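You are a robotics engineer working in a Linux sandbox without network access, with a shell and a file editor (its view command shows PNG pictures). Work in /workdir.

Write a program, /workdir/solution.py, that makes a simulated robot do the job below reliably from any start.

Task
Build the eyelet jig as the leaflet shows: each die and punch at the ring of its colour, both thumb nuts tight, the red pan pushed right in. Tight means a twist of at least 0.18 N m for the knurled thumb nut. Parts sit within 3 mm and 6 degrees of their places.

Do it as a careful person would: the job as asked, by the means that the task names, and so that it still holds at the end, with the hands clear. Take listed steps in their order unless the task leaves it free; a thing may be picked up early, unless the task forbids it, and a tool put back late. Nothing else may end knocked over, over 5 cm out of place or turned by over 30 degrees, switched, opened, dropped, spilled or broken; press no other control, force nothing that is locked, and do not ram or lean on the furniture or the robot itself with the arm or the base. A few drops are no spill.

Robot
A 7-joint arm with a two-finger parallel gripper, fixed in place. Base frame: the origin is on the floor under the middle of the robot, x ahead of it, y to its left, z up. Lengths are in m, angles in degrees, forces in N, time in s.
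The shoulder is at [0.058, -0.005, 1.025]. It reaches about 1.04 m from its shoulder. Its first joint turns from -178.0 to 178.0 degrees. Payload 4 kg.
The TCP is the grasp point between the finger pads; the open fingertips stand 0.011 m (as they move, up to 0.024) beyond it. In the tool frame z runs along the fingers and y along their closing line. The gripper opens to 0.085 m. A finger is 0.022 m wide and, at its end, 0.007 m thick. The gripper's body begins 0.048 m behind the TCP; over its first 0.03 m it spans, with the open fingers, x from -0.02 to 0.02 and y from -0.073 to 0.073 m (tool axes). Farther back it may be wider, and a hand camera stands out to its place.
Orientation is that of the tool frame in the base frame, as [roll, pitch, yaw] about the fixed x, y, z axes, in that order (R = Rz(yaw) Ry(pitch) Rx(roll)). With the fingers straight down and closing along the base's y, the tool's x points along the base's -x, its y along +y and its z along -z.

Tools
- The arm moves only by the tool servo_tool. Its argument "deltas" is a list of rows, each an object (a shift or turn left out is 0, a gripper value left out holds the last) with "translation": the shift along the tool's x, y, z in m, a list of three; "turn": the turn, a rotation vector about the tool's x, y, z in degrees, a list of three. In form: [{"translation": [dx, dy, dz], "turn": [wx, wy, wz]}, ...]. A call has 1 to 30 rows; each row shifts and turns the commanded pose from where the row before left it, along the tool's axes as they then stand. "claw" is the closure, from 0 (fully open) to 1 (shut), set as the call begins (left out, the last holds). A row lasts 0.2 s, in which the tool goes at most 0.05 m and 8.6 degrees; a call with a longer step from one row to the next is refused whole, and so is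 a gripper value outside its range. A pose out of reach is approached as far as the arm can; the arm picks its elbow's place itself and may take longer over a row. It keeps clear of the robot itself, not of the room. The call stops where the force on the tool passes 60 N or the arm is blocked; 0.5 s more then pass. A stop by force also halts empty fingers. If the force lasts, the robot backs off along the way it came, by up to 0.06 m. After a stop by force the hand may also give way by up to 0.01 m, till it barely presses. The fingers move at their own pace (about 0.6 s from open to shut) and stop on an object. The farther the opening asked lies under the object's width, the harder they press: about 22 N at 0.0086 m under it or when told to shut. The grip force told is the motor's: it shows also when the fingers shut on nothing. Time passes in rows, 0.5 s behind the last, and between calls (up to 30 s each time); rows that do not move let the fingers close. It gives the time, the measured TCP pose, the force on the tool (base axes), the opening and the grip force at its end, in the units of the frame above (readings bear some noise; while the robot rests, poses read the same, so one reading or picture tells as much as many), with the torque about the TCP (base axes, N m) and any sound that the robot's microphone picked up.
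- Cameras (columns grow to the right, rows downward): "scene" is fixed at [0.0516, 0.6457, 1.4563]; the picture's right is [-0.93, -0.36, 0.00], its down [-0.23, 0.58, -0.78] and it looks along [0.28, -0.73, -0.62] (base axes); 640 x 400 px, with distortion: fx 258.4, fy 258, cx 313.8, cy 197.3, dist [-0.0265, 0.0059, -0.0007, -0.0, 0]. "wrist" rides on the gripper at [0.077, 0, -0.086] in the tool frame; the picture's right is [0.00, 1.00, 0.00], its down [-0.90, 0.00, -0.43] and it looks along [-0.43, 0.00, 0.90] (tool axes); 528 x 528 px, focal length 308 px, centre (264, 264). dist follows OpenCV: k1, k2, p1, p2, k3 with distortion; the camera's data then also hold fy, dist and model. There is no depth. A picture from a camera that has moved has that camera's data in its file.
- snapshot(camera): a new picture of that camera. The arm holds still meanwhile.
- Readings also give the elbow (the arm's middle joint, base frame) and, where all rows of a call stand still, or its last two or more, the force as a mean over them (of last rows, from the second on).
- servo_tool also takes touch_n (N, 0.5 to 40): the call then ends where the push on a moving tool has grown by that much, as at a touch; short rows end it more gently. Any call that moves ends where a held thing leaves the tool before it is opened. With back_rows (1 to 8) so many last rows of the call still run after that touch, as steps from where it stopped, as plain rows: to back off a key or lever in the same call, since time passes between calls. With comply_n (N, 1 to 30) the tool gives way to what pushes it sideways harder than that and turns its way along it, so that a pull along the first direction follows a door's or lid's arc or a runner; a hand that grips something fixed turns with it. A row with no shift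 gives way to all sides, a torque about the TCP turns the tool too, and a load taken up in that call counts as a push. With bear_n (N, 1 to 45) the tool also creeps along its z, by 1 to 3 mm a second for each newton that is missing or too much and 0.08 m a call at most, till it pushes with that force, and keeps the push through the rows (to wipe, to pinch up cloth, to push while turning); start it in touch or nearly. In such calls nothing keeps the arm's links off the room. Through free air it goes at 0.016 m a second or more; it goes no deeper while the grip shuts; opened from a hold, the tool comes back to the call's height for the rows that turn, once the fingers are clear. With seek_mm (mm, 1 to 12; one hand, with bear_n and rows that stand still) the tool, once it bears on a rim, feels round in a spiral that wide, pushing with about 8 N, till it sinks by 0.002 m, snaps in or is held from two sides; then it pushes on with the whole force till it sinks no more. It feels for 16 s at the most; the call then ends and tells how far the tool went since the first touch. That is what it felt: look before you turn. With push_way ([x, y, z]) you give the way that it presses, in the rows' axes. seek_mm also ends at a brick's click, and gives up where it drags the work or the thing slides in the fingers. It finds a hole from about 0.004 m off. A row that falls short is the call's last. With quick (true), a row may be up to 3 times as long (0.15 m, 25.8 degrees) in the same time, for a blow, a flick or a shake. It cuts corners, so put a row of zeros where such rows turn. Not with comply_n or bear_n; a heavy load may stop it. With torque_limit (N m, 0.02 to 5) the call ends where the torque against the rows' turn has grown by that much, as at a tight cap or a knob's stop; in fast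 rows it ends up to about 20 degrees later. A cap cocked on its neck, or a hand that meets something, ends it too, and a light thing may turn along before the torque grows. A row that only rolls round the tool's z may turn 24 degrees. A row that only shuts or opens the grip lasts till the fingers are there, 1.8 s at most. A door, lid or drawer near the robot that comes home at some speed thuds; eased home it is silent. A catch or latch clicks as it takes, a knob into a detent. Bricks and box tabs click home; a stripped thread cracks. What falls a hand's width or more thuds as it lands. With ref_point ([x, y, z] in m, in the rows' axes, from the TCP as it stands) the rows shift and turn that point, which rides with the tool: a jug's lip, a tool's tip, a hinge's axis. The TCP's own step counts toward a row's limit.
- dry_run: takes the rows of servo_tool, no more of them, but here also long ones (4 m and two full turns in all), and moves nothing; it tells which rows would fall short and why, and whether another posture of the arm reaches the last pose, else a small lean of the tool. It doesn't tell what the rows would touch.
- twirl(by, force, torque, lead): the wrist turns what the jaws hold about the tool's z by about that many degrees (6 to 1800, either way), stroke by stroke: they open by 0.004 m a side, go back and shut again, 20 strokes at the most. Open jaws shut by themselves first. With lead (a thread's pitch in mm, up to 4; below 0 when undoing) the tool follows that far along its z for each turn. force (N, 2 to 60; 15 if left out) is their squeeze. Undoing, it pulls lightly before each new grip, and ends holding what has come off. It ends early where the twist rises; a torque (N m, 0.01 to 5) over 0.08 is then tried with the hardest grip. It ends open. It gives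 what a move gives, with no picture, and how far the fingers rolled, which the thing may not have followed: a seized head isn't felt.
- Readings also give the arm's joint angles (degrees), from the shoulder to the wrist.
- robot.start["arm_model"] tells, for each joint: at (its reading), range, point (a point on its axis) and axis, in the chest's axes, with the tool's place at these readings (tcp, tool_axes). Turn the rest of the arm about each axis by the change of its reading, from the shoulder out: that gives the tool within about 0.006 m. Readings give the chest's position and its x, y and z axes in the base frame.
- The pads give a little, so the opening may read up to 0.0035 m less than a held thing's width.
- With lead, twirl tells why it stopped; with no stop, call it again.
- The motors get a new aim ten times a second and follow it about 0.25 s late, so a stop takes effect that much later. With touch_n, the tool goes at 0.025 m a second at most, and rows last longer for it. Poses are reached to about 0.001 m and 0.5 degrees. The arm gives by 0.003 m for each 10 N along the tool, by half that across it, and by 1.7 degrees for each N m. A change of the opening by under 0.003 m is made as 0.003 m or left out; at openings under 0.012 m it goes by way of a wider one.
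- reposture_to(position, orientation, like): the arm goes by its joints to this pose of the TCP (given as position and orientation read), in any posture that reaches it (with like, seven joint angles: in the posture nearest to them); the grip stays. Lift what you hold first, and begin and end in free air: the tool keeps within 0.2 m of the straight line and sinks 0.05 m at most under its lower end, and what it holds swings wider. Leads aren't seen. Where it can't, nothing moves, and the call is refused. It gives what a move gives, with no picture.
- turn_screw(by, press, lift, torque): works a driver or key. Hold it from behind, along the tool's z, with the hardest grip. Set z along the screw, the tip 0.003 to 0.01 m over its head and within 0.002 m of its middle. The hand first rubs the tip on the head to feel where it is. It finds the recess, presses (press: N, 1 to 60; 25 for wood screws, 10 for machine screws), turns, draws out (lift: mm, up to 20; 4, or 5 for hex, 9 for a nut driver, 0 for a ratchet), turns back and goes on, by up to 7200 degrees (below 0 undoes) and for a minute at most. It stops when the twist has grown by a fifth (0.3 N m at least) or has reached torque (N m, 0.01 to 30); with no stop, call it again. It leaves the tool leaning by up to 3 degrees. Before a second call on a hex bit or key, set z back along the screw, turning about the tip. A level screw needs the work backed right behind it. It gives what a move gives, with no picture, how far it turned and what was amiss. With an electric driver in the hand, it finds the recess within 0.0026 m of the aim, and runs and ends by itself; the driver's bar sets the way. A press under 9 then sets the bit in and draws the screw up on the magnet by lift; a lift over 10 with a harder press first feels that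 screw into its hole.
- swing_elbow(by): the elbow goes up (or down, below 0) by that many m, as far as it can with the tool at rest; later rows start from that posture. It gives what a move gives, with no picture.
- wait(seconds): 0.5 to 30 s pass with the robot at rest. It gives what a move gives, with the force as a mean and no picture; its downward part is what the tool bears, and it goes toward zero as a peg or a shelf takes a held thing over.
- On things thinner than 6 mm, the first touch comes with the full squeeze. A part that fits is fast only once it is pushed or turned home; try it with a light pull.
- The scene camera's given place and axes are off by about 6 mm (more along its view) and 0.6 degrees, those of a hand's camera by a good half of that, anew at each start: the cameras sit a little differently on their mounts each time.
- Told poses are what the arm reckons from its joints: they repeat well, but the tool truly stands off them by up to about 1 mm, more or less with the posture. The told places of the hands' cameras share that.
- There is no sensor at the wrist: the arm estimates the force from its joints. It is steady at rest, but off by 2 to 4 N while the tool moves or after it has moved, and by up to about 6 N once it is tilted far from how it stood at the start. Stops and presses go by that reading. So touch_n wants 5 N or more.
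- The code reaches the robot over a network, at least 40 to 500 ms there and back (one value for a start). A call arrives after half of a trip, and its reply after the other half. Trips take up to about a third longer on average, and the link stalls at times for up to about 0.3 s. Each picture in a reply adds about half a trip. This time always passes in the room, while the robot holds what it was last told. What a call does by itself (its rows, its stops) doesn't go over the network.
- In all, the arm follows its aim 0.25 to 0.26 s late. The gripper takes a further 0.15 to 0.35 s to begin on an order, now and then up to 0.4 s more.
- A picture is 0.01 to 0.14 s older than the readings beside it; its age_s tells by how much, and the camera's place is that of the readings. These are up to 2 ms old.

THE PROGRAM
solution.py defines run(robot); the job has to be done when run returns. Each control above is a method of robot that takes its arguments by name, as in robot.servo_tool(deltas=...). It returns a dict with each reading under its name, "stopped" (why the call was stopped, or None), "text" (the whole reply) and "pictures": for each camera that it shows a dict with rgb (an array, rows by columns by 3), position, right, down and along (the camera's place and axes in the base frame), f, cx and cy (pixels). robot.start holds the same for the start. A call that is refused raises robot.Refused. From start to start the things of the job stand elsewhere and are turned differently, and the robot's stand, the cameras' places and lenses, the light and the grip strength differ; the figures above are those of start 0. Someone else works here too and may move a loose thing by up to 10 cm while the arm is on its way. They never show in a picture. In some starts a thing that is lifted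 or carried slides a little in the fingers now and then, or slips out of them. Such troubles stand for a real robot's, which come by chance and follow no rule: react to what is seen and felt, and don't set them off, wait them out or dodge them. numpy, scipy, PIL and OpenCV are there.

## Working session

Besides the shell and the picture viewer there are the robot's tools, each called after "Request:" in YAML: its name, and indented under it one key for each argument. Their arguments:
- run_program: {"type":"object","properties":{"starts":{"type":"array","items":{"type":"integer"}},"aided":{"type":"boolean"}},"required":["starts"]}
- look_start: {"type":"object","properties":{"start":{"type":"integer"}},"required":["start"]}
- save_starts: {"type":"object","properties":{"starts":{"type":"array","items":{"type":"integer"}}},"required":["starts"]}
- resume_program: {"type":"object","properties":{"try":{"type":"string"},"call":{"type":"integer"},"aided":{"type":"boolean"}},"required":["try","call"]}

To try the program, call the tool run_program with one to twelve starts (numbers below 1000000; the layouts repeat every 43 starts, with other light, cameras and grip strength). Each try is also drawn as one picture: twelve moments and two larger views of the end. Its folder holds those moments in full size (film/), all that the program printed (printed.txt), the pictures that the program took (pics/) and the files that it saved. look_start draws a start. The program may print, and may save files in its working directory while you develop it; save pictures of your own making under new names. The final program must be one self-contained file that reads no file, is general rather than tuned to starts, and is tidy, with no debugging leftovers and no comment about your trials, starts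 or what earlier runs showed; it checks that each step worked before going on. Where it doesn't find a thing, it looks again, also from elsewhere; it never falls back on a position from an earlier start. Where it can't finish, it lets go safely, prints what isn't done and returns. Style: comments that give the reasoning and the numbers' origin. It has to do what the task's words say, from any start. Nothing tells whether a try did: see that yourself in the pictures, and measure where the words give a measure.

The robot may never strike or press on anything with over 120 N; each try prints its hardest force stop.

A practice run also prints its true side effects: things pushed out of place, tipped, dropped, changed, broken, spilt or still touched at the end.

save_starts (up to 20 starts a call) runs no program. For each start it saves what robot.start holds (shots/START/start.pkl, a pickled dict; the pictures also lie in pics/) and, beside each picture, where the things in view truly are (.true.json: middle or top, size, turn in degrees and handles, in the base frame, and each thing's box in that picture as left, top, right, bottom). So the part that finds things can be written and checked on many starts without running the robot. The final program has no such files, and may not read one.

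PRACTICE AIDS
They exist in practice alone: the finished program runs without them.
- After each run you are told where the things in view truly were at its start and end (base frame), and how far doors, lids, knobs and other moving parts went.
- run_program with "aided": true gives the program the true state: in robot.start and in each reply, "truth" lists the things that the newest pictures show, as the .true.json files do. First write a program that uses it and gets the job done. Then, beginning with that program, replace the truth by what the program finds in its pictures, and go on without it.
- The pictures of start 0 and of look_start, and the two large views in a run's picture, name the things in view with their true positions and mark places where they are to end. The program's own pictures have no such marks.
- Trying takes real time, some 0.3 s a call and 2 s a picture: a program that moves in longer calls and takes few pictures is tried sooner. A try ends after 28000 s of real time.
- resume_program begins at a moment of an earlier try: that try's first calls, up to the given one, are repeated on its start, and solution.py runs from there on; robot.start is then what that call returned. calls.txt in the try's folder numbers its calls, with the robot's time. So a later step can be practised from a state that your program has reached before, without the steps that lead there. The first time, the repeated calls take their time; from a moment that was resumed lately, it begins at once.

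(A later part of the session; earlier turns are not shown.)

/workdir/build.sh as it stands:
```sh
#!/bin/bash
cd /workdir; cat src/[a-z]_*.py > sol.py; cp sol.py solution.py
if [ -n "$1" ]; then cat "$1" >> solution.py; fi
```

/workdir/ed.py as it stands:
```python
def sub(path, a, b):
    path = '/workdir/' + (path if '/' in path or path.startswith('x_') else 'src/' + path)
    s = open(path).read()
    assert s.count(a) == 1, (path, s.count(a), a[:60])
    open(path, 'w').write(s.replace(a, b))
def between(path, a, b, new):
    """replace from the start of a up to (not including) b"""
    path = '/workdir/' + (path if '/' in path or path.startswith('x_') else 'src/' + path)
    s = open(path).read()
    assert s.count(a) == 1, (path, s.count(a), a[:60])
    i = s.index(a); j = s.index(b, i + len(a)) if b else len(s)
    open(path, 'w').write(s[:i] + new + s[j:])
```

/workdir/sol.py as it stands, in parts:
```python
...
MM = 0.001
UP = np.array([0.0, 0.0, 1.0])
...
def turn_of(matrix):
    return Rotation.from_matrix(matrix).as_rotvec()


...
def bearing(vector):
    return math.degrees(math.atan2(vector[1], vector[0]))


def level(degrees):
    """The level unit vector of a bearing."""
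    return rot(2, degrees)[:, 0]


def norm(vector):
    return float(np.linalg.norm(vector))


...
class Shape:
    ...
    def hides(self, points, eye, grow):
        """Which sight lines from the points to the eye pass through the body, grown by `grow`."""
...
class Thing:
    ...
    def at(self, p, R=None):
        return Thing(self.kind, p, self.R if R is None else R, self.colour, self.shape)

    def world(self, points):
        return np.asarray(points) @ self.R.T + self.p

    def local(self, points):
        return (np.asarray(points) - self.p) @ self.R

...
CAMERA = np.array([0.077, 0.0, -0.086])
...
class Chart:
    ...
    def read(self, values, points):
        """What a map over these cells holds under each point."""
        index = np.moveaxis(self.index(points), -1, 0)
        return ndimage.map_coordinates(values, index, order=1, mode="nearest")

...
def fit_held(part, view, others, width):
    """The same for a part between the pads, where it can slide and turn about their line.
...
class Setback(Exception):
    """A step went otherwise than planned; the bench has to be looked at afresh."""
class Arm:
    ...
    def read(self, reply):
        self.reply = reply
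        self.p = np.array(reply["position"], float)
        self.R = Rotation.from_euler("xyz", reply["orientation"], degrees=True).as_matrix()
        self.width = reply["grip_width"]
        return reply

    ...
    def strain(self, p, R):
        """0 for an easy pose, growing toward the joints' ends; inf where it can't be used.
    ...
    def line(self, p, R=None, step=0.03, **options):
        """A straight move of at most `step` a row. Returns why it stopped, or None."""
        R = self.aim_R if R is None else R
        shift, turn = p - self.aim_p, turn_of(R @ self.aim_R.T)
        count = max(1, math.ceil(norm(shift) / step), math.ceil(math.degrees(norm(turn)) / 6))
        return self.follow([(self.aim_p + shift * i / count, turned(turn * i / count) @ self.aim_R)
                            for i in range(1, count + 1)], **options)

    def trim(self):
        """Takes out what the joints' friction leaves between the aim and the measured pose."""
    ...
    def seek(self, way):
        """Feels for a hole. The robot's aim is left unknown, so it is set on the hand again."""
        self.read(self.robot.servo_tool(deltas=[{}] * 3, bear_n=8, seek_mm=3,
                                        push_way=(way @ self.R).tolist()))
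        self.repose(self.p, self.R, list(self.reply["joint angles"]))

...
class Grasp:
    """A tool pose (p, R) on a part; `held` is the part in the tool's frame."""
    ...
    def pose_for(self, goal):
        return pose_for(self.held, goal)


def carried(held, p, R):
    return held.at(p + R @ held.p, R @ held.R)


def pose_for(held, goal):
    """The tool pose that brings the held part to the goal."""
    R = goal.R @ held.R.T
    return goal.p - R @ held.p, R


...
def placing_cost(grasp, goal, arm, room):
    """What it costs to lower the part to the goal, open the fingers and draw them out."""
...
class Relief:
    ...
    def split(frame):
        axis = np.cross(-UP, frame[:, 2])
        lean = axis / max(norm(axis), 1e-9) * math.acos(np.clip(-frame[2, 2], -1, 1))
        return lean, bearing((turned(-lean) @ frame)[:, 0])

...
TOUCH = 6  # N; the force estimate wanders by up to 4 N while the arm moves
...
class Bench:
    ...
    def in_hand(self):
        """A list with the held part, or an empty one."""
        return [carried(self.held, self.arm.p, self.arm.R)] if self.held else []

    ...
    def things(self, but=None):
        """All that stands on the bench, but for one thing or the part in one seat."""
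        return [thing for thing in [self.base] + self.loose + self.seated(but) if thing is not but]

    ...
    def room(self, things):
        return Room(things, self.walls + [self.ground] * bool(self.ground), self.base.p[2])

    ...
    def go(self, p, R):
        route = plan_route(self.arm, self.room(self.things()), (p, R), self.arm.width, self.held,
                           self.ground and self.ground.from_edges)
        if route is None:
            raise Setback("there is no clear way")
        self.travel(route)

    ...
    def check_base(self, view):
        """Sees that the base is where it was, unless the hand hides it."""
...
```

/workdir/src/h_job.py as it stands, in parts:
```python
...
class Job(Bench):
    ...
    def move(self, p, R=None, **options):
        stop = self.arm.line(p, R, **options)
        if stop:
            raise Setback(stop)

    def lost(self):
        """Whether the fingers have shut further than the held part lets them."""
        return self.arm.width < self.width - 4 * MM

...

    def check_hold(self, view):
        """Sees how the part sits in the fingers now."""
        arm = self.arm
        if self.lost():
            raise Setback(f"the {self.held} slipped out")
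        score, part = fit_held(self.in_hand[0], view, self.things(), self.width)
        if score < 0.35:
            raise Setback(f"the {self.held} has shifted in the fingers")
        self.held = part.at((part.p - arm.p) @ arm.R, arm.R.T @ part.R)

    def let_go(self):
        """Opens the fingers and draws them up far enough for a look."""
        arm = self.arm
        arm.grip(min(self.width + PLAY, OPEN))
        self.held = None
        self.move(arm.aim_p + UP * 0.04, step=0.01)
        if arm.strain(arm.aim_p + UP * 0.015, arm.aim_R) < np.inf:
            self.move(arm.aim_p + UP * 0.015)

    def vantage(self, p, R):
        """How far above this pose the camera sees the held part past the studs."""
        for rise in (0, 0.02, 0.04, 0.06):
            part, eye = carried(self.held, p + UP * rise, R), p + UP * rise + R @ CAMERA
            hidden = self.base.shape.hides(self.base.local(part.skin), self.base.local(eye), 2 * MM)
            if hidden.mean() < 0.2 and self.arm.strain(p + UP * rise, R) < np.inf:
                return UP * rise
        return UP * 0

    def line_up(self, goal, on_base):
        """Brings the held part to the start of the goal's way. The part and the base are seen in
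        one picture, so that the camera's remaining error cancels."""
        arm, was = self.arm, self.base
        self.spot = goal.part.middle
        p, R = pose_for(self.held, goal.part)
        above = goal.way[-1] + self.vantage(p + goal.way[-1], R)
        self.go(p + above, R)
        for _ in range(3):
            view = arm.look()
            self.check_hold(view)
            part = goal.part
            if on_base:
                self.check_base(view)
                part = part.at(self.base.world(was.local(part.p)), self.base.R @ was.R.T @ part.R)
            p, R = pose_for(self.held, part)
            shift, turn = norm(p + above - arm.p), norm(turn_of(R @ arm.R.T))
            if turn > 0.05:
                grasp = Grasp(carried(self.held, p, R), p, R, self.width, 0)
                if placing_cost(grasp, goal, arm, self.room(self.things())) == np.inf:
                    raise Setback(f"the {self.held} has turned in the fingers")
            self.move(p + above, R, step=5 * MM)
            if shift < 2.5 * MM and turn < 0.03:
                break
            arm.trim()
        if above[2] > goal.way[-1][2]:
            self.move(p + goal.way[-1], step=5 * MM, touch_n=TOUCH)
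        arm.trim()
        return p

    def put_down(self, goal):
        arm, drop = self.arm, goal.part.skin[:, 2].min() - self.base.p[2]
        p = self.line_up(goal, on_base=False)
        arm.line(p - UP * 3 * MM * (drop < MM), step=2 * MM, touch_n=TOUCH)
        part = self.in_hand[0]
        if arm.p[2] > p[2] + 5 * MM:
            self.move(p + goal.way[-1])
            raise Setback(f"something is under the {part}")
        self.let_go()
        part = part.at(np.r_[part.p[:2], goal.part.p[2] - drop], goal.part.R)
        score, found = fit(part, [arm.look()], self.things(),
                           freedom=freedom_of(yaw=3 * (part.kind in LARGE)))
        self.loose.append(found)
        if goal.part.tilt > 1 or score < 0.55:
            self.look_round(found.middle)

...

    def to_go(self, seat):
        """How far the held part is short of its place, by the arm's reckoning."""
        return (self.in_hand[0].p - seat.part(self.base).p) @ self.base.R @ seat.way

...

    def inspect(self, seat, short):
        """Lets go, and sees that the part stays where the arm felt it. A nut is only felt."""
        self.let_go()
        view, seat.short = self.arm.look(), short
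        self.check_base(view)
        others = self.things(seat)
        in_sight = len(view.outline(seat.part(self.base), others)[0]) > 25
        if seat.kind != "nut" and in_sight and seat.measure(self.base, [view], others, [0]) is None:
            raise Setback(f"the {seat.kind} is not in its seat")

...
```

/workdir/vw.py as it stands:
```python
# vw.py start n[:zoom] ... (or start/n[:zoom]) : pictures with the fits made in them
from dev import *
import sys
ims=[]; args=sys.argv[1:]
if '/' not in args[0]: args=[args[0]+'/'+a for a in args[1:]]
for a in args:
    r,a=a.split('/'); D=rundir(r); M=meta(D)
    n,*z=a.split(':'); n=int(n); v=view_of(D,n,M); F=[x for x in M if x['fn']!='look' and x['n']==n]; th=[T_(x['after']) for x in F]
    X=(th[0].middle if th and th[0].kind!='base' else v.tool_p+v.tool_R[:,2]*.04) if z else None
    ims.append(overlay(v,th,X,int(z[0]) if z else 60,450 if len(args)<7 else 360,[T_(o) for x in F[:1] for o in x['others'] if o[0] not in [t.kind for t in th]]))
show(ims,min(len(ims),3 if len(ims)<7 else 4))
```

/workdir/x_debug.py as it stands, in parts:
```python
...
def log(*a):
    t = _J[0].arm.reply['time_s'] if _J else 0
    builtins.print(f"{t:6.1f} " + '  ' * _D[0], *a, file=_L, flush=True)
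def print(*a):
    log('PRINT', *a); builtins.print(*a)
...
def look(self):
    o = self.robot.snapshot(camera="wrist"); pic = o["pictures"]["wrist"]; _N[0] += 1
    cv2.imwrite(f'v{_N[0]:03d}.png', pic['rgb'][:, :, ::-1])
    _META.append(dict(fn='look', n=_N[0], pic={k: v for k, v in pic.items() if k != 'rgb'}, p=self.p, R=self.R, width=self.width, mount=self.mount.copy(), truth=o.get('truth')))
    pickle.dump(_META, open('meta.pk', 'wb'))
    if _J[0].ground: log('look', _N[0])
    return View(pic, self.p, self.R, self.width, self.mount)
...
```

```bash
cd /workdir; python3 vw.py 020_start64/42:170 018_start43/38:170 021_start50/88:60 021_start69/86:70 021_start69/89:70 021_start69/73:60 021_start59/35:60 021_start59/45:150; grep -A12 "345.6.*look 42" runs/020_start64/log.txt | cut -c1-140 | sed 's/  */ /g'
```

```text
 345.6 look 42
 345.6 fit_held pan 0.59 d[ 3.9 -0. -24.5] turn[ -0. -30.5 0. ]
 345.6 PRINT Setback: the pan has turned in the fingers
 345.6 recover
 351.0 look_round .
 356.4 look 43
 362.7 look 44
 371.4 ! [670.8 61.6 939.6] F [0.5, -0.2, -1.5] ['out of reach, approached as far as the arm can: row 1']
 371.4 look 45
 379.3 ! [602.9 54. 927.3] F [2.3, -1.7, 0.0] ['out of reach, approached as far as the arm can: row 1']
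 380.8 ! [603. 54.3 927.2] F [2.3, -1.9, 0.1] ['out of reach, approached as far as the arm can: row 1']
 382.2 ! [603. 54.3 927.3] F [2.2, -2.0, 0.2] ['out of reach, approached as far as the arm can: row 1']
 382.2 look 46
```

View /workdir/pics/m.png

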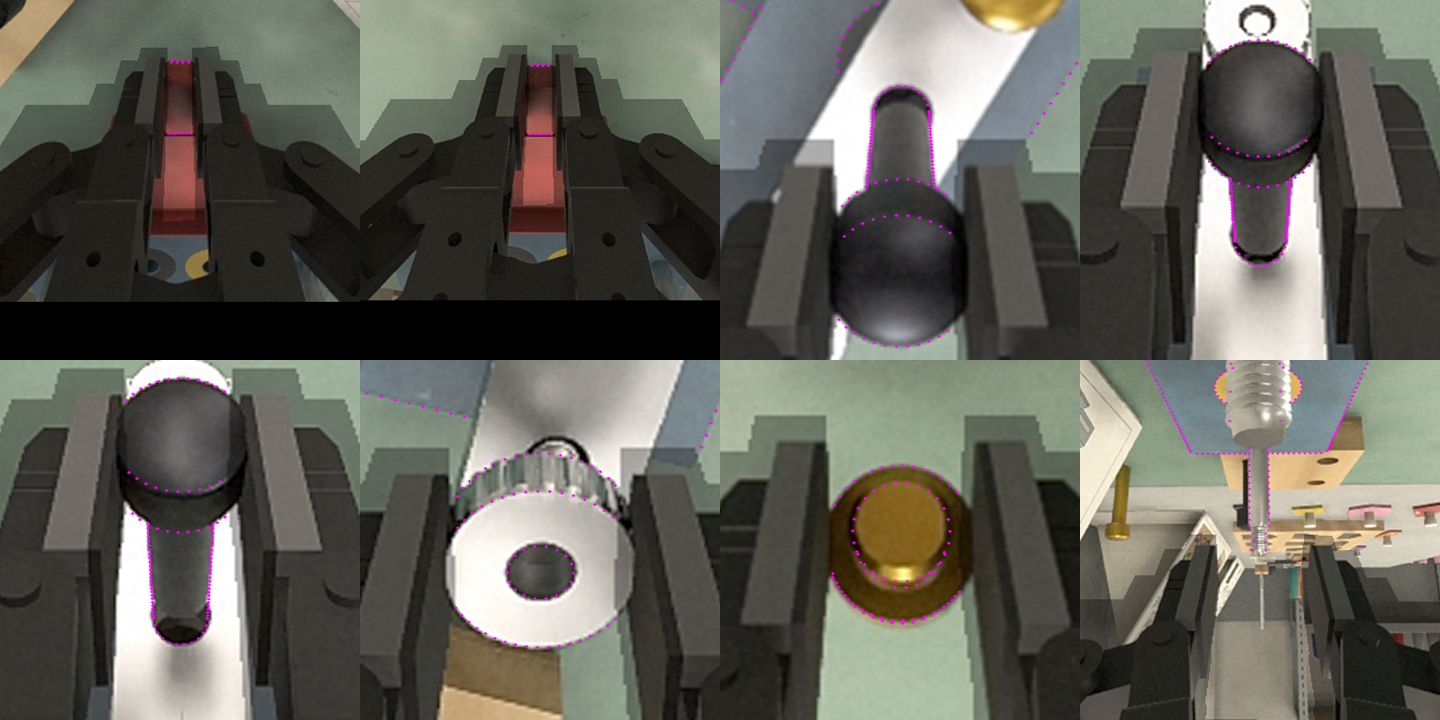

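```bash
cd /workdir; python3 - <<'EOF'
import glob,re,collections
C=collections.Counter(); R=collections.defaultdict(list)
for f in sorted(glob.glob('runs/0[12]*/log.txt')):
    if int(f[5:8])<18: continue
    L=open(f).read().split('\n'); 
    for i,l in enumerate(L):
        m=re.search(r' drive \[(\w+ \w+)',l)
        if m:
            k=0
            for x in L[i+1:i+14]:
                k+='since the first touch' in x
                if '->' in x or 'Setback' in x: break
            C[m[1],k>0]+=1
            if k or 'True' not in x: print(f[5:16],l[:7],m[1],k,x[7:].strip())
            else: R[m[1]].append(list(map(float,re.findall(r'-?\d+\.\d*',x.split('rel')[1]))))
import numpy as np
for k,v in R.items(): v=np.array(v); print(k,len(v),v.mean(0).round(1),v.min(0),v.max(0))
EOF
```

```text
018_start48  146.7  brass die 1 -> True rel[ 0.7 -0.2  0.3]
018_start48  881.8  steel spacer 0 -> False rel[ 0.5 -0.1 -0.1]
018_start48  896.2  steel spacer 0 -> False rel[ 0.4 -0.  -0.1]
018_start55  374.9  black die 0 -> False rel[ 0.5 -0.  -0.4]
020_start48  957.1  black punch 1 -> True rel[ 2.1 -0.1  0.4]
021_start43 1007.5  black punch 2 -> False rel[ 1.2  9.1 -5.1]
021_start50 1110.7  black punch 1 -> False rel[ 0.9  1.5 34.4]
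021_start50 1141.1  black punch 1 -> False rel[ 0.3  1.4 33.6]
021_start59  160.3  red pan 1 -> True rel[0.8 1.9 1. ]
021_start69 1044.3  black punch 4 -> False rel[ 1.2 -1.4 -4.6]
021_start69 1130.9  black punch 1 -> True rel[ 0.6  0.1 -0.8]
021_start73 1267.1  black punch 2 -> True rel[ 1.5 -4.1 -1.2]
red pan 13 [0.  0.  0.6] [-1.1 -1.5  0. ] [0.8 1.3 1.3]
black die 14 [0.1 0.1 0.1] [-0.5 -0.2 -0.4] [0.6 0.5 0.8]
steel spacer 25 [ 0.1 -0.1 -0. ] [-0.8 -0.6 -0.5] [0.8 0.6 0.4]
steel bridge 12 [-0.2  0.1  0.2] [-0.7 -0.7 -0.1] [0.7 0.9 0.7]
steel nut 24 [ 0.1 -0.1  7.2] [-1.  -0.8  6.7] [0.7 0.5 8.2]
brass punch 12 [-0.1  0.2  0.4] [-0.7 -0.8 -0.1] [0.7 1.3 1. ]
black punch 9 [-0.3  0.3  0.1] [-1.1 -0.3 -2.1] [0.3 0.9 0.9]
brass die 14 [-0.  -0.1  0.1] [-0.8 -0.6 -1.3] [0.5 0.4 2.3]
```

```bash
cd /workdir; cp -r src bak/src_c; python3 - <<'EOF'
from ed import *
between('h_job.py','    def check_hold(self, view):','    def let_go(self):','''    def check_hold(self, view):
        """Sees how the part sits in the fingers now. False if it can't be made out."""
        arm = self.arm
        if self.lost():
            raise Setback(f"the {self.held} slipped out")
        score, part = fit_held(self.in_hand[0], view, self.things(), self.width)
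        if score > 0.4:
            self.held = part.at((part.p - arm.p) @ arm.R, arm.R.T @ part.R)
        return score > 0.4

''')
between('h_job.py','    def vantage(self, p, R):','    def put_down(self, goal):','''    def vantages(self, p, R):
        """Shifts up from this pose for a look at the held part past the studs, the best first.
        Close over its seat, a black part can't be told from the dark hole behind it."""
        def drawback(rise):
            part, eye = carried(self.held, p + UP * rise, R), p + UP * rise + R @ CAMERA
            hidden = self.base.shape.hides(self.base.local(part.skin), self.base.local(eye), 2 * MM)
            return hidden.mean() > 0.2, self.held.colour == "black" and rise < 0.03, rise

        rises = [rise for rise in (0.015, 0.03, 0.06) if self.arm.strain(p + UP * rise, R) < np.inf]
        return [UP * rise for rise in sorted([0] + rises, key=drawback)]

    def line_up(self, goal, on_base):
        """Brings the held part to the start of the goal's way. The part and the base are seen in
        one picture, so that the camera's remaining error cancels."""
        arm, was = self.arm, self.base
        self.spot = goal.part.middle
        p, R = pose_for(self.held, goal.part)
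        vantages = self.vantages(p + goal.way[-1], R)
        self.go(p + goal.way[-1] + vantages[0], R)
        for _ in range(3):
            view = arm.look()
            while not self.check_hold(view):
                if len(vantages) == 1:
                    raise Setback(f"the {self.held} has shifted in the fingers")
                vantages.pop(0)
                self.move(p + goal.way[-1] + vantages[0], step=8 * MM)
                view = arm.look()
            part = goal.part
            if on_base:
                self.check_base(view)
                part = part.at(self.base.world(was.local(part.p)), self.base.R @ was.R.T @ part.R)
            p, R = pose_for(self.held, part)
            above = p + goal.way[-1] + vantages[0]
            shift, turn = norm(above - arm.p), norm(turn_of(R @ arm.R.T))
            if turn > 0.05:
                grasp = Grasp(carried(self.held, p, R), p, R, self.width, 0)
                if placing_cost(grasp, goal, arm, self.room(self.things())) == np.inf:
                    raise Setback(f"the {self.held} has turned in the fingers")
            self.move(above, R, step=5 * MM)
            if shift < 2.5 * MM and turn < 0.03:
                break
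            arm.trim()
        if vantages[0].any():
            self.move(p + goal.way[-1], step=5 * MM, touch_n=TOUCH)
        arm.trim()
        return p

''')
between('h_job.py','    def to_go(self, seat):','    def inspect(self, seat, short):','''    def offset(self, seat):
        """How far the held part is short of its place and aside of it, by the arm's reckoning."""
        off = (self.in_hand[0].p - seat.part(self.base).p) @ self.base.R
        return off @ seat.way, norm(np.cross(off, seat.way))

    def drive(self, seat):
        """Pushes the held part in till it bears, feeling for the hole where it meets a rim.
        Returns how far short of its place it bears, or None if that isn't where it should."""
        arm, way, before = self.arm, self.base.R @ seat.way, np.inf
        # A nut stops on the thread's start, 7.3 mm short; the stud's tip is 4.7 mm higher.
        near = {"nut": 10, "pan": 2}.get(seat.kind, 3.5) * MM
        while True:
            # A leaning hand gives way before the force is up, and then just falls behind its aim.
            arm.line(arm.aim_p - way * (self.offset(seat)[0] + 5 * MM), step=2.5 * MM, touch_n=TOUCH)
            short, aside = self.offset(seat)
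            if self.lost():
                raise Setback(f"the {self.held} slipped out")
            # A punch is too long for feeling round: its tip would stick and twist it in the pads.
            if seat.kind == "punch" or not near < short < before - 1.5 * MM:
                break
            arm.seek(-way)
            # The arm gives by 2.5 mm under the push.
            self.move(arm.aim_p + way * 3 * MM)
            before = short
        behind = (arm.p - arm.aim_p) @ way
        if behind > MM:
            self.move(arm.aim_p + way * behind)
        return short if -3.5 * MM < short < near and aside < 3.5 * MM else None

''')
sub('h_job.py','''        for _ in range(3):
            p = self.line_up(goal, on_base=True)
''','''        # A picture tells least about the way toward the camera, so later tries feel along that.
        for nudge in (0, 0, 1.3, -1.3):
            p = self.line_up(goal, on_base=True)
            if nudge:
                self.move(self.arm.aim_p + level(bearing(self.arm.R[:, 0])) * nudge * MM)
                self.arm.trim()
''')
EOF
./build.sh x_debug.py; python3 -c "import sol"
```

```text
(no output)
```

Request:
run_program:
  starts: [49,56,60,74,81,79,83,78,61,62,77,73]
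  aided: true

```text
start 49: the program ran to its end; ended at 1093 s after 452 calls; force stops 0; side effects: none; picture: runs/022_start49/film.png
truly, at the start (base frame, m): eyelet jig base middle [0.56, 0.05, 0.787], turned -90.0 degrees; slug pan middle [0.417, 0.202, 0.747], turned 132.0 degrees; brass die middle [0.503, 0.18, 0.75], turned 36.0 degrees; brass punch middle [0.53, 0.294, 0.773], turned -84.0 degrees; black die middle [0.464, 0.223, 0.75], turned -12.0 degrees; black punch middle [0.641, 0.219, 0.773], turned -102.0 degrees; guide bridge middle [0.402, -0.129, 0.748], turned -109.0 degrees; spacer tube middle [0.639, 0.143, 0.755], turned 1.0 degrees; spacer tube middle [0.439, 0.067, 0.755], turned 172.0 degrees; knurled thumb nut middle [0.445, 0.001, 0.747], turned 58.0 degrees; knurled thumb nut middle [0.562, -0.097, 0.747], turned -12.0 degrees; punch block middle [0.562, 0.199, 0.752], turned -86.0 degrees; eyelet jig leaflet middle [0.757, 0.054, 0.88], turned -89.0 degrees; small pocket template middle [0.507, 0.43, 0.752], turned -165.0 degrees; large pocket template middle [0.427, 0.43, 0.752], turned 10.0 degrees
truly, at the end (base frame, m): eyelet jig base middle [0.56, 0.05, 0.787], turned -90.0 degrees; slug pan middle [0.554, 0.049, 0.753], turned -90.0 degrees; brass die middle [0.572, 0.069, 0.775], turned -9.0 degrees; brass punch middle [0.572, 0.069, 0.819], turned -114.0 degrees; black die middle [0.572, 0.031, 0.775], turned 140.0 degrees; black punch middle [0.572, 0.031, 0.819], turned -117.0 degrees; guide bridge middle [0.572, 0.05, 0.814], turned -90.0 degrees; spacer tube middle [0.572, 0.116, 0.791], turned -14.0 degrees; spacer tube middle [0.571, -0.016, 0.791], turned -172.0 degrees; knurled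 thumb nut middle [0.572, -0.016, 0.829], turned 14.0 degrees; knurled thumb nut middle [0.572, 0.116, 0.829], turned -22.0 degrees; punch block middle [0.562, 0.199, 0.752], turned -86.0 degrees; eyelet jig leaflet middle [0.757, 0.054, 0.88], turned -89.0 degrees; tension disc middle [0.501, -0.28, 0.761], turned 90.0 degrees; tension disc middle [0.553, -0.28, 0.761], turned 90.0 degrees; tension disc middle [0.449, -0.28, 0.761], turned 90.0 degrees
Setback: the black die slipped out
Setback: stopped in row 10: the held thing left the tool
The jig is built.
cpu 82 t 1092.8 looks 86 done 10

start 56: the program ran to its end; ended at 1125 s after 426 calls; force stops 0; side effects: none; picture: runs/022_start56/film.png
truly, at the start (base frame, m): eyelet jig base middle [0.56, 0.2, 0.787], turned -90.0 degrees; slug pan middle [0.396, 0.278, 0.747], turned -23.0 degrees; brass die middle [0.48, 0.299, 0.75], turned 93.0 degrees; brass punch middle [0.594, 0.376, 0.773], turned 15.0 degrees; black die middle [0.446, 0.452, 0.75], turned -59.0 degrees; black punch middle [0.573, 0.334, 0.773], turned 2.0 degrees; guide bridge middle [0.422, 0.066, 0.748], turned -83.0 degrees; spacer tube middle [0.475, 0.225, 0.755], turned -178.0 degrees; spacer tube middle [0.589, 0.03, 0.755], turned -120.0 degrees; knurled thumb nut middle [0.478, 0.028, 0.747], turned -20.0 degrees; knurled thumb nut middle [0.539, 0.077, 0.747], turned 122.0 degrees; tension disc middle [0.449, -0.18, 0.758], turned 90.0 degrees; tension disc middle [0.449, -0.13, 0.761], turned 90.0 degrees; tension disc middle [0.501, -0.18, 0.758], turned 90.0 degrees; tension disc middle [0.501, -0.13, 0.761], turned 90.0 degrees; tension disc middle [0.553, -0.18, 0.758], turned 90.0 degrees
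truly, at the end (base frame, m): eyelet jig base middle [0.56, 0.2, 0.787], turned -90.0 degrees; slug pan middle [0.554, 0.2, 0.753], turned -90.0 degrees; brass die middle [0.573, 0.22, 0.775], turned -86.0 degrees; brass punch middle [0.573, 0.219, 0.819], turned 0.0 degrees; black die middle [0.572, 0.181, 0.775], turned -89.0 degrees; black punch middle [0.572, 0.182, 0.819], turned -13.0 degrees; guide bridge middle [0.572, 0.2, 0.814], turned -90.0 degrees; spacer tube middle [0.572, 0.134, 0.791], turned 167.0 degrees; spacer tube middle [0.572, 0.266, 0.791], turned -106.0 degrees; knurled thumb nut middle [0.572, 0.134, 0.829], turned -30.0 degrees; knurled thumb nut middle [0.572, 0.266, 0.829], turned 114.0 degrees; eyelet jig leaflet middle [0.756, 0.2, 0.88], turned -90.0 degrees; punch block middle [0.498, 0.394, 0.752], turned -93.0 degrees; tension disc middle [0.501, -0.13, 0.761], turned 90.0 degrees; tension disc middle [0.553, -0.13, 0.761], turned 90.0 degrees; tension disc middle [0.449, -0.13, 0.761], turned 90.0 degrees
The jig is built.
cpu 89 t 1124.8 looks 79 done 10

start 60: the program ran to its end; ended at 1186 s after 477 calls; force stops 0; side effects: none; picture: runs/022_start60/film.png
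truly, at the start (base frame, m): eyelet jig base middle [0.61, 0.05, 0.787], turned -90.0 degrees; slug pan middle [0.48, 0.136, 0.747], turned -154.0 degrees; brass die middle [0.516, 0.219, 0.75], turned -11.0 degrees; brass punch middle [0.692, 0.238, 0.773], turned 85.0 degrees; black die middle [0.618, 0.33, 0.75], turned 26.0 degrees; black punch middle [0.688, 0.159, 0.773], turned 168.0 degrees; guide bridge middle [0.48, -0.059, 0.748], turned -118.0 degrees; spacer tube middle [0.65, -0.067, 0.755], turned -50.0 degrees; spacer tube middle [0.667, -0.15, 0.755], turned -142.0 degrees; knurled thumb nut middle [0.596, -0.166, 0.747], turned -100.0 degrees; knurled thumb nut middle [0.54, -0.184, 0.747], turned -52.0 degrees; tension disc middle [0.551, -0.28, 0.761], turned 90.0 degrees; tension disc middle [0.499, -0.28, 0.761], turned 90.0 degrees; tension disc middle [0.603, -0.28, 0.761], turned 90.0 degrees; tension disc middle [0.655, -0.28, 0.761], turned 90.0 degrees; eyelet jig leaflet middle [0.806, 0.05, 0.88], turned -90.0 degrees
truly, at the end (base frame, m): eyelet jig base middle [0.61, 0.05, 0.787], turned -90.0 degrees; slug pan middle [0.604, 0.05, 0.753], turned -90.0 degrees; brass die middle [0.622, 0.069, 0.775], turned -27.0 degrees; brass punch middle [0.621, 0.068, 0.819], turned 70.0 degrees; black die middle [0.622, 0.031, 0.775], turned -179.0 degrees; black punch middle [0.622, 0.031, 0.819], turned 153.0 degrees; guide bridge middle [0.622, 0.05, 0.814], turned -90.0 degrees; spacer tube middle [0.622, -0.016, 0.791], turned -36.0 degrees; spacer tube middle [0.622, 0.116, 0.791], turned -127.0 degrees; knurled thumb nut middle [0.622, 0.116, 0.829], turned -96.0 degrees; knurled thumb nut middle [0.622, -0.016, 0.829], turned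 -57.0 degrees; eyelet jig leaflet middle [0.806, 0.05, 0.88], turned -90.0 degrees; punch block middle [0.615, 0.244, 0.752], turned -88.0 degrees; tension disc middle [0.551, -0.28, 0.761], turned 90.0 degrees; tension disc middle [0.499, -0.28, 0.761], turned 90.0 degrees; disc peg board middle [0.577, -0.305, 0.753], turned -90.0 degrees
Setback: stopped in row 17: the held thing left the tool
Setback: stopped in row 10: the held thing left the tool
The jig is built.
cpu 77 t 1185.9 looks 90 done 10

start 74: the program ran to its end; ended at 985 s after 389 calls; force stops 0; side effects: none; picture: runs/022_start74/film.png
truly, at the start (base frame, m): eyelet jig base middle [0.56, 0.15, 0.787], turned -90.0 degrees; slug pan middle [0.42, 0.274, 0.747], turned -105.0 degrees; brass die middle [0.465, 0.355, 0.75], turned -77.0 degrees; brass punch middle [0.635, 0.4, 0.773], turned 136.0 degrees; black die middle [0.503, 0.355, 0.75], turned 9.0 degrees; black punch middle [0.637, 0.304, 0.773], turned 134.0 degrees; guide bridge middle [0.407, 0.087, 0.748], turned -71.0 degrees; spacer tube middle [0.508, -0.023, 0.755], turned 15.0 degrees; spacer tube middle [0.653, -0.131, 0.755], turned 179.0 degrees; knurled thumb nut middle [0.558, 0.01, 0.747], turned -51.0 degrees; knurled thumb nut middle [0.588, -0.042, 0.747], turned 103.0 degrees; tension disc middle [0.501, -0.23, 0.758], turned 90.0 degrees; tension disc middle [0.501, -0.18, 0.761], turned 90.0 degrees; tension disc middle [0.449, -0.23, 0.758], turned 90.0 degrees; tension disc middle [0.449, -0.18, 0.761], turned 90.0 degrees; tension disc middle [0.553, -0.23, 0.758], turned 90.0 degrees
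truly, at the end (base frame, m): eyelet jig base middle [0.56, 0.15, 0.787], turned -90.0 degrees; slug pan middle [0.554, 0.15, 0.753], turned -90.0 degrees; brass die middle [0.572, 0.169, 0.775], turned -51.0 degrees; brass punch middle [0.572, 0.169, 0.819], turned 121.0 degrees; black die middle [0.572, 0.131, 0.775], turned -21.0 degrees; black punch middle [0.571, 0.13, 0.819], turned 119.0 degrees; guide bridge middle [0.572, 0.15, 0.814], turned -90.0 degrees; spacer tube middle [0.572, 0.085, 0.791], turned 32.0 degrees; spacer tube middle [0.572, 0.216, 0.791], turned -136.0 degrees; knurled thumb nut middle [0.572, 0.084, 0.829], turned -63.0 degrees; knurled thumb nut middle [0.572, 0.216, 0.829], turned 89.0 degrees; eyelet jig leaflet middle [0.756, 0.15, 0.88], turned -90.0 degrees; punch block middle [0.556, 0.301, 0.752], turned -88.0 degrees; tension disc middle [0.501, -0.18, 0.761], turned 90.0 degrees; tension disc middle [0.553, -0.18, 0.761], turned 90.0 degrees; tension disc middle [0.449, -0.18, 0.761], turned 90.0 degrees
The jig is built.
cpu 70 t 984.9 looks 73 done 10

start 81: the program ran to its end; ended at 736 s after 374 calls; force stops 0; side effects: none; picture: runs/022_start81/film.png
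truly, at the start (base frame, m): eyelet jig base middle [0.61, 0.2, 0.787], turned -90.0 degrees; slug pan middle [0.497, 0.311, 0.747], turned -81.0 degrees; brass die middle [0.525, 0.333, 0.754], turned -175.0 degrees; brass punch middle [0.699, 0.334, 0.773], turned -80.0 degrees; black die middle [0.586, 0.437, 0.75], turned 28.0 degrees; black punch middle [0.689, 0.244, 0.773], turned -78.0 degrees; guide bridge middle [0.509, 0.113, 0.748], turned 92.0 degrees; spacer tube middle [0.692, 0.081, 0.755], turned 171.0 degrees; spacer tube middle [0.694, 0.152, 0.755], turned -19.0 degrees; knurled thumb nut middle [0.62, 0.035, 0.747], turned -83.0 degrees; knurled thumb nut middle [0.509, -0.012, 0.747], turned 139.0 degrees; tension disc middle [0.499, -0.13, 0.761], turned 90.0 degrees; tension disc middle [0.499, -0.18, 0.758], turned 90.0 degrees; tension disc middle [0.551, -0.13, 0.761], turned 90.0 degrees; tension disc middle [0.551, -0.18, 0.758], turned 90.0 degrees; tension disc middle [0.603, -0.13, 0.761], turned 90.0 degrees
truly, at the end (base frame, m): eyelet jig base middle [0.61, 0.2, 0.787], turned -90.0 degrees; slug pan middle [0.471, 0.303, 0.747], turned -102.0 degrees; brass die middle [0.505, 0.316, 0.754], turned 144.0 degrees; brass punch middle [0.699, 0.334, 0.773], turned -80.0 degrees; black die middle [0.586, 0.437, 0.75], turned 28.0 degrees; black punch middle [0.689, 0.244, 0.773], turned -78.0 degrees; guide bridge middle [0.651, -0.048, 0.748], turned 0.0 degrees; spacer tube middle [0.692, 0.081, 0.755], turned 171.0 degrees; spacer tube middle [0.694, 0.152, 0.755], turned -19.0 degrees; knurled thumb nut middle [0.62, 0.035, 0.747], turned -83.0 degrees; knurled thumb nut middle [0.509, -0.012, 0.747], turned 139.0 degrees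; punch block middle [0.622, 0.375, 0.752], turned -90.0 degrees; eyelet jig leaflet middle [0.809, 0.229, 0.88], turned -90.0 degrees; cuff template middle [0.637, 0.58, 0.752], turned -82.0 degrees
Setback: stopped in row 10: the force on the tool changed by as much as was asked
Setback: stopped in row 10: the force on the tool changed by as much as was asked
Setback: the pan is not where it was
Setback: the pan is not where it was
Setback: the pan is not where it was
Setback: stopped in row 10: the force on the tool changed by as much as was asked
Setback: the pan is not where it was
Setback: the pan is not where it was
Setback: stopped in row 10: the force on the tool changed by as much as was asked
Not done: red pan, brass die, black die, steel spacer, steel spacer, steel bridge, steel nut, steel nut, brass punch, black punch
cpu 119 t 735.5 looks 100 done 0

start 79: the program ran to its end; ended at 243 s after 127 calls; force stops 0; side effects: none; picture: runs/022_start79/film.png
truly, at the start (base frame, m): eyelet jig base middle [0.325, 0.467, 0.787], turned -45.0 degrees; slug pan middle [0.172, 0.434, 0.747], turned 174.0 degrees; brass die middle [0.134, 0.529, 0.75], turned 101.0 degrees; brass punch middle [0.213, 0.687, 0.773], turned -61.0 degrees; black die middle [0.128, 0.625, 0.75], turned -156.0 degrees; black punch middle [0.28, 0.592, 0.773], turned -166.0 degrees; guide bridge middle [0.385, 0.325, 0.748], turned 57.0 degrees; spacer tube middle [0.538, 0.334, 0.755], turned 28.0 degrees; spacer tube middle [0.4, 0.505, 0.755], turned 152.0 degrees; knurled thumb nut middle [0.504, 0.276, 0.747], turned 43.0 degrees; knurled thumb nut middle [0.439, 0.271, 0.747], turned -70.0 degrees; punch block middle [0.192, 0.611, 0.752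], turned -42.0 degrees; red collar template middle [-0.093, 0.583, 0.752], turned -20.0 degrees; large pocket template middle [-0.037, 0.641, 0.752], turned 55.0 degrees
truly, at the end (base frame, m): eyelet jig base middle [0.325, 0.467, 0.787], turned -45.0 degrees; slug pan middle [0.172, 0.434, 0.747], turned 174.0 degrees; brass die middle [0.134, 0.529, 0.75], turned 101.0 degrees; brass punch middle [0.213, 0.687, 0.773], turned -61.0 degrees; black die middle [0.128, 0.625, 0.75], turned -156.0 degrees; black punch middle [0.28, 0.592, 0.773], turned -166.0 degrees; guide bridge middle [0.385, 0.325, 0.748], turned 57.0 degrees; spacer tube middle [0.538, 0.334, 0.755], turned 28.0 degrees; spacer tube middle [0.4, 0.505, 0.755], turned 152.0 degrees; knurled thumb nut middle [0.504, 0.276, 0.747], turned 43.0 degrees; knurled thumb nut middle [0.439, 0.271, 0.747], turned -70.0 degrees
Setback: the base is not to be seen
Setback: the base is not to be seen
Setback: the base is not to be seen
Setback: the base is not to be seen
Setback: the base is not to be seen
Setback: the base is not to be seen
Setback: the base is not to be seen
Setback: the base is not to be seen
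Setback: the base is not to be seen
Not done: red pan, brass die, black die, steel spacer, steel spacer, steel bridge, steel nut, steel nut, brass punch, black punch
cpu 108 t 242.6 looks 54 done 0

start 83: the program ran to its end; ended at 1029 s after 407 calls; force stops 0; side effects: none; picture: runs/022_start83/film.png
truly, at the start (base frame, m): eyelet jig base middle [0.68, 0.116, 0.787], turned -91.0 degrees; slug pan middle [0.552, 0.134, 0.747], turned -144.0 degrees; brass die middle [0.548, 0.184, 0.75], turned 72.0 degrees; brass punch middle [0.694, 0.333, 0.773], turned -170.0 degrees; black die middle [0.623, 0.343, 0.75], turned -64.0 degrees; black punch middle [0.699, 0.248, 0.778], turned -88.0 degrees; guide bridge middle [0.519, -0.112, 0.748], turned 71.0 degrees; spacer tube middle [0.835, -0.179, 0.755], turned 81.0 degrees; spacer tube middle [0.776, -0.143, 0.755], turned -126.0 degrees; knurled thumb nut middle [0.526, 0.025, 0.747], turned -25.0 degrees; knurled thumb nut middle [0.673, -0.049, 0.747], turned -42.0 degrees; tension disc middle [0.549, -0.23, 0.761], turned 90.0 degrees; tension disc middle [0.549, -0.28, 0.758], turned 90.0 degrees; tension disc middle [0.601, -0.23, 0.761], turned 90.0 degrees; tension disc middle [0.601, -0.28, 0.758], turned 90.0 degrees; tension disc middle [0.653, -0.23, 0.761], turned 90.0 degrees
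truly, at the end (base frame, m): eyelet jig base middle [0.68, 0.117, 0.787], turned -91.0 degrees; slug pan middle [0.674, 0.117, 0.753], turned -91.0 degrees; brass die middle [0.692, 0.136, 0.775], turned 55.0 degrees; brass punch middle [0.692, 0.135, 0.819], turned 174.0 degrees; black die middle [0.692, 0.098, 0.775], turned -96.0 degrees; black punch middle [0.692, 0.097, 0.819], turned -97.0 degrees; guide bridge middle [0.692, 0.116, 0.814], turned 89.0 degrees; spacer tube middle [0.694, 0.182, 0.791], turned 149.0 degrees; spacer tube middle [0.691, 0.051, 0.791], turned -110.0 degrees; knurled thumb nut middle [0.691, 0.05, 0.829], turned -55.0 degrees; knurled thumb nut middle [0.693, 0.182, 0.829], turned -54.0 degrees; eyelet jig leaflet middle [0.839, 0.104, 0.88], turned -90.0 degrees; punch block middle [0.672, 0.272, 0.752], turned -88.0 degrees; tension disc middle [0.601, -0.23, 0.761], turned 90.0 degrees; tension disc middle [0.653, -0.23, 0.761], turned 90.0 degrees; tension disc middle [0.549, -0.23, 0.761], turned 90.0 degrees
Setback: stopped in row 16: the held thing left the tool
Setback: the fingers missed the black die
The jig is built.
cpu 78 t 1029.4 looks 75 done 10

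start 78: the program ran to its end; ended at 952 s after 350 calls; force stops 0; side effects: none; picture: runs/022_start78/film.png
truly, at the start (base frame, m): eyelet jig base middle [0.71, 0.05, 0.787], turned -90.0 degrees; slug pan middle [0.568, 0.038, 0.747], turned -80.0 degrees; brass die middle [0.739, 0.164, 0.75], turned -180.0 degrees; brass punch middle [0.794, 0.239, 0.773], turned 118.0 degrees; black die middle [0.639, 0.281, 0.75], turned 0.0 degrees; black punch middle [0.791, 0.17, 0.773], turned 22.0 degrees; guide bridge middle [0.645, -0.149, 0.748], turned -62.0 degrees; spacer tube middle [0.805, -0.197, 0.755], turned 87.0 degrees; spacer tube middle [0.559, -0.024, 0.755], turned 169.0 degrees; knurled thumb nut middle [0.792, -0.07, 0.747], turned -84.0 degrees; knurled thumb nut middle [0.731, -0.195, 0.747], turned 90.0 degrees; tension disc middle [0.599, -0.28, 0.761], turned 90.0 degrees; tension disc middle [0.599, -0.33, 0.758], turned 90.0 degrees; tension disc middle [0.651, -0.28, 0.761], turned 90.0 degrees; tension disc middle [0.651, -0.33, 0.758], turned 90.0 degrees
truly, at the end (base frame, m): eyelet jig base middle [0.71, 0.05, 0.787], turned -90.0 degrees; slug pan middle [0.704, 0.049, 0.753], turned -90.0 degrees; brass die middle [0.722, 0.069, 0.775], turned 165.0 degrees; brass punch middle [0.721, 0.069, 0.819], turned 118.0 degrees; black die middle [0.722, 0.031, 0.775], turned -30.0 degrees; black punch middle [0.723, 0.031, 0.819], turned 51.0 degrees; guide bridge middle [0.722, 0.05, 0.814], turned -90.0 degrees; spacer tube middle [0.722, 0.116, 0.791], turned 117.0 degrees; spacer tube middle [0.722, -0.015, 0.791], turned 169.0 degrees; knurled thumb nut middle [0.722, 0.116, 0.829], turned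 -105.0 degrees; knurled thumb nut middle [0.722, -0.016, 0.829], turned 82.0 degrees; eyelet jig leaflet middle [0.906, 0.05, 0.88], turned -90.0 degrees; punch block middle [0.722, 0.225, 0.752], turned -90.0 degrees; tension disc middle [0.651, -0.28, 0.761], turned 90.0 degrees; tension disc middle [0.703, -0.28, 0.761], turned 90.0 degrees; tension disc middle [0.599, -0.28, 0.761], turned 90.0 degrees
The jig is built.
cpu 75 t 951.8 looks 67 done 10

start 61: the program ran to its end; ended at 1043 s after 418 calls; force stops 0; side effects: none; picture: runs/022_start61/film.png
truly, at the start (base frame, m): eyelet jig base middle [0.66, 0.15, 0.787], turned -90.0 degrees; slug pan middle [0.54, 0.248, 0.747], turned -89.0 degrees; brass die middle [0.639, 0.315, 0.763], turned -96.0 degrees; brass punch middle [0.739, 0.337, 0.773], turned 38.0 degrees; black die middle [0.572, 0.33, 0.75], turned 93.0 degrees; black punch middle [0.746, 0.298, 0.773], turned 172.0 degrees; guide bridge middle [0.525, 0.024, 0.748], turned 80.0 degrees; spacer tube middle [0.495, 0.17, 0.755], turned -18.0 degrees; spacer tube middle [0.749, 0.091, 0.755], turned 112.0 degrees; knurled thumb nut middle [0.676, -0.012, 0.747], turned -173.0 degrees; knurled thumb nut middle [0.665, -0.081, 0.747], turned 47.0 degrees; tension disc middle [0.549, -0.18, 0.761], turned 90.0 degrees; tension disc middle [0.601, -0.18, 0.761], turned 90.0 degrees; tension disc middle [0.549, -0.23, 0.758], turned 90.0 degrees; tension disc middle [0.601, -0.23, 0.758], turned 90.0 degrees; tension disc middle [0.653, -0.18, 0.761], turned 90.0 degrees
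truly, at the end (base frame, m): eyelet jig base middle [0.66, 0.15, 0.787], turned -90.0 degrees; slug pan middle [0.654, 0.151, 0.753], turned -90.0 degrees; brass die middle [0.672, 0.169, 0.775], turned -106.0 degrees; brass punch middle [0.672, 0.169, 0.819], turned 20.0 degrees; black die middle [0.672, 0.131, 0.775], turned 77.0 degrees; black punch middle [0.673, 0.131, 0.819], turned -173.0 degrees; guide bridge middle [0.672, 0.15, 0.814], turned 90.0 degrees; spacer tube middle [0.672, 0.084, 0.791], turned -33.0 degrees; spacer tube middle [0.672, 0.216, 0.791], turned 109.0 degrees; knurled thumb nut middle [0.672, 0.216, 0.829], turned 178.0 degrees; knurled thumb nut middle [0.672, 0.084, 0.829], turned 37.0 degrees; eyelet jig leaflet middle [0.856, 0.15, 0.88], turned -90.0 degrees; punch block middle [0.668, 0.337, 0.752], turned -96.0 degrees; tension disc middle [0.601, -0.18, 0.761], turned 90.0 degrees; tension disc middle [0.653, -0.18, 0.761], turned 90.0 degrees; tension disc middle [0.549, -0.18, 0.761], turned 90.0 degrees
Setback: stopped in row 9: the held thing left the tool
The jig is built.
cpu 66 t 1042.3 looks 77 done 10

start 62: the program ran to its end; ended at 1215 s after 414 calls; force stops 0; side effects: none; picture: runs/022_start62/film.png
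truly, at the start (base frame, m): eyelet jig base middle [0.56, 0.2, 0.787], turned -90.0 degrees; slug pan middle [0.381, 0.18, 0.747], turned -125.0 degrees; brass die middle [0.532, 0.323, 0.75], turned 30.0 degrees; brass punch middle [0.583, 0.412, 0.778], turned -84.0 degrees; black die middle [0.478, 0.442, 0.75], turned -54.0 degrees; black punch middle [0.64, 0.361, 0.773], turned 51.0 degrees; guide bridge middle [0.419, 0.025, 0.748], turned 70.0 degrees; spacer tube middle [0.672, -0.062, 0.755], turned -29.0 degrees; spacer tube middle [0.478, 0.173, 0.755], turned -1.0 degrees; knurled thumb nut middle [0.505, 0.083, 0.747], turned -60.0 degrees; knurled thumb nut middle [0.636, 0.079, 0.747], turned -30.0 degrees; red collar template middle [0.347, 0.579, 0.752], turned -65.0 degrees; large pocket template middle [0.427, 0.58, 0.752], turned 10.0 degrees; punch block middle [0.56, 0.384, 0.752], turned -84.0 degrees; small pocket template middle [0.507, 0.58, 0.752], turned -165.0 degrees
truly, at the end (base frame, m): eyelet jig base middle [0.56, 0.2, 0.787], turned -90.0 degrees; slug pan middle [0.554, 0.199, 0.753], turned -90.0 degrees; brass die middle [0.572, 0.219, 0.775], turned 16.0 degrees; brass punch middle [0.571, 0.219, 0.819], turned -69.0 degrees; black die middle [0.572, 0.181, 0.775], turned -84.0 degrees; black punch middle [0.572, 0.181, 0.819], turned 65.0 degrees; guide bridge middle [0.572, 0.2, 0.814], turned 90.0 degrees; spacer tube middle [0.572, 0.135, 0.791], turned -14.0 degrees; spacer tube middle [0.572, 0.266, 0.791], turned 0.0 degrees; knurled thumb nut middle [0.572, 0.134, 0.829], turned -82.0 degrees; knurled thumb nut middle [0.572, 0.266, 0.829], turned -53.0 degrees; eyelet jig leaflet middle [0.756, 0.2, 0.88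], turned -90.0 degrees; punch block middle [0.56, 0.384, 0.752], turned -84.0 degrees; tension disc middle [0.501, -0.13, 0.761], turned 90.0 degrees; tension disc middle [0.553, -0.13, 0.761], turned 90.0 degrees; tension disc middle [0.449, -0.13, 0.761], turned 90.0 degrees
Setback: no spacer is to be seen
The jig is built.
cpu 98 t 1214.1 looks 91 done 10

start 77: the program ran to its end; ended at 1032 s after 353 calls; force stops 0; side effects: none; picture: runs/022_start77/film.png
truly, at the start (base frame, m): eyelet jig base middle [0.56, 0.0, 0.787], turned -90.0 degrees; slug pan middle [0.417, 0.064, 0.747], turned -91.0 degrees; brass die middle [0.509, 0.125, 0.75], turned -61.0 degrees; brass punch middle [0.547, 0.252, 0.773], turned 149.0 degrees; black die middle [0.503, 0.173, 0.75], turned 58.0 degrees; black punch middle [0.64, 0.112, 0.773], turned -40.0 degrees; guide bridge middle [0.457, -0.106, 0.748], turned 90.0 degrees; spacer tube middle [0.392, -0.055, 0.755], turned 15.0 degrees; spacer tube middle [0.417, -0.249, 0.755], turned -126.0 degrees; knurled thumb nut middle [0.611, -0.191, 0.747], turned -117.0 degrees; knurled thumb nut middle [0.525, -0.252, 0.747], turned 25.0 degrees; punch block middle [0.572, 0.175, 0.752], turned -90.0 degrees; eyelet jig leaflet middle [0.759, -0.005, 0.88], turned -90.0 degrees
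truly, at the end (base frame, m): eyelet jig base middle [0.56, 0.0, 0.787], turned -90.0 degrees; slug pan middle [0.554, 0.0, 0.753], turned -90.0 degrees; brass die middle [0.572, 0.019, 0.775], turned -17.0 degrees; brass punch middle [0.572, 0.02, 0.819], turned 120.0 degrees; black die middle [0.572, -0.019, 0.775], turned 12.0 degrees; black punch middle [0.572, -0.019, 0.819], turned -55.0 degrees; guide bridge middle [0.572, 0.001, 0.814], turned 90.0 degrees; spacer tube middle [0.572, -0.065, 0.791], turned 15.0 degrees; spacer tube middle [0.572, 0.067, 0.791], turned -81.0 degrees; knurled thumb nut middle [0.572, 0.066, 0.829], turned -111.0 degrees; knurled thumb nut middle [0.572, -0.066, 0.829], turned 17.0 degrees; eyelet jig leaflet middle [0.759, -0.005, 0.88], turned -90.0 degrees; punch block middle [0.572, 0.175, 0.752], turned -90.0 degrees; tension disc middle [0.501, -0.33, 0.761], turned 90.0 degrees; tension disc middle [0.553, -0.33, 0.761], turned 90.0 degrees; tension disc middle [0.449, -0.33, 0.761], turned 90.0 degrees
Setback: the bridge is not where it was
The jig is built.
cpu 67 t 1031.5 looks 68 done 10

start 73: the program ran to its end; ended at 1187 s after 435 calls; force stops 0; side effects: none; picture: runs/022_start73/film.png
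truly, at the start (base frame, m): eyelet jig base middle [0.71, 0.15, 0.787], turned -90.0 degrees; slug pan middle [0.586, 0.292, 0.747], turned -97.0 degrees; brass die middle [0.643, 0.306, 0.75], turned 149.0 degrees; brass punch middle [0.76, 0.398, 0.773], turned 72.0 degrees; black die middle [0.631, 0.4, 0.75], turned -152.0 degrees; black punch middle [0.748, 0.3, 0.778], turned -90.0 degrees; guide bridge middle [0.548, 0.029, 0.748], turned -79.0 degrees; spacer tube middle [0.532, 0.222, 0.755], turned -150.0 degrees; spacer tube middle [0.617, 0.171, 0.755], turned 85.0 degrees; knurled thumb nut middle [0.642, -0.065, 0.747], turned 1.0 degrees; knurled thumb nut middle [0.767, -0.033, 0.747], turned 148.0 degrees; red collar template middle [0.496, 0.529, 0.752], turned -65.0 degrees; large pocket template middle [0.577, 0.53, 0.752], turned 10.0 degrees; punch block middle [0.722, 0.325, 0.752], turned -90.0 degrees
truly, at the end (base frame, m): eyelet jig base middle [0.676, 0.132, 0.787], turned -80.0 degrees; slug pan middle [0.671, 0.131, 0.753], turned -80.0 degrees; brass die middle [0.684, 0.153, 0.775], turned 88.0 degrees; brass punch middle [0.684, 0.153, 0.819], turned 83.0 degrees; black die middle [0.692, 0.116, 0.775], turned -172.0 degrees; black punch middle [0.691, 0.115, 0.819], turned -65.0 degrees; guide bridge middle [0.688, 0.134, 0.814], turned -80.0 degrees; spacer tube middle [0.7, 0.069, 0.791], turned -170.0 degrees; spacer tube middle [0.677, 0.199, 0.791], turned 80.0 degrees; knurled thumb nut middle [0.7, 0.069, 0.829], turned -13.0 degrees; knurled thumb nut middle [0.677, 0.199, 0.829], turned 142.0 degrees; eyelet jig leaflet middle [0.895, 0.149, 0.88], turned -92.0 degrees; punch block middle [0.722, 0.325, 0.752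], turned -90.0 degrees; tension disc middle [0.599, -0.18, 0.761], turned 90.0 degrees; tension disc middle [0.651, -0.18, 0.761], turned 90.0 degrees; tension disc middle [0.703, -0.18, 0.761], turned 90.0 degrees
The jig is built.
cpu 70 t 1185.9 looks 83 done 10
```

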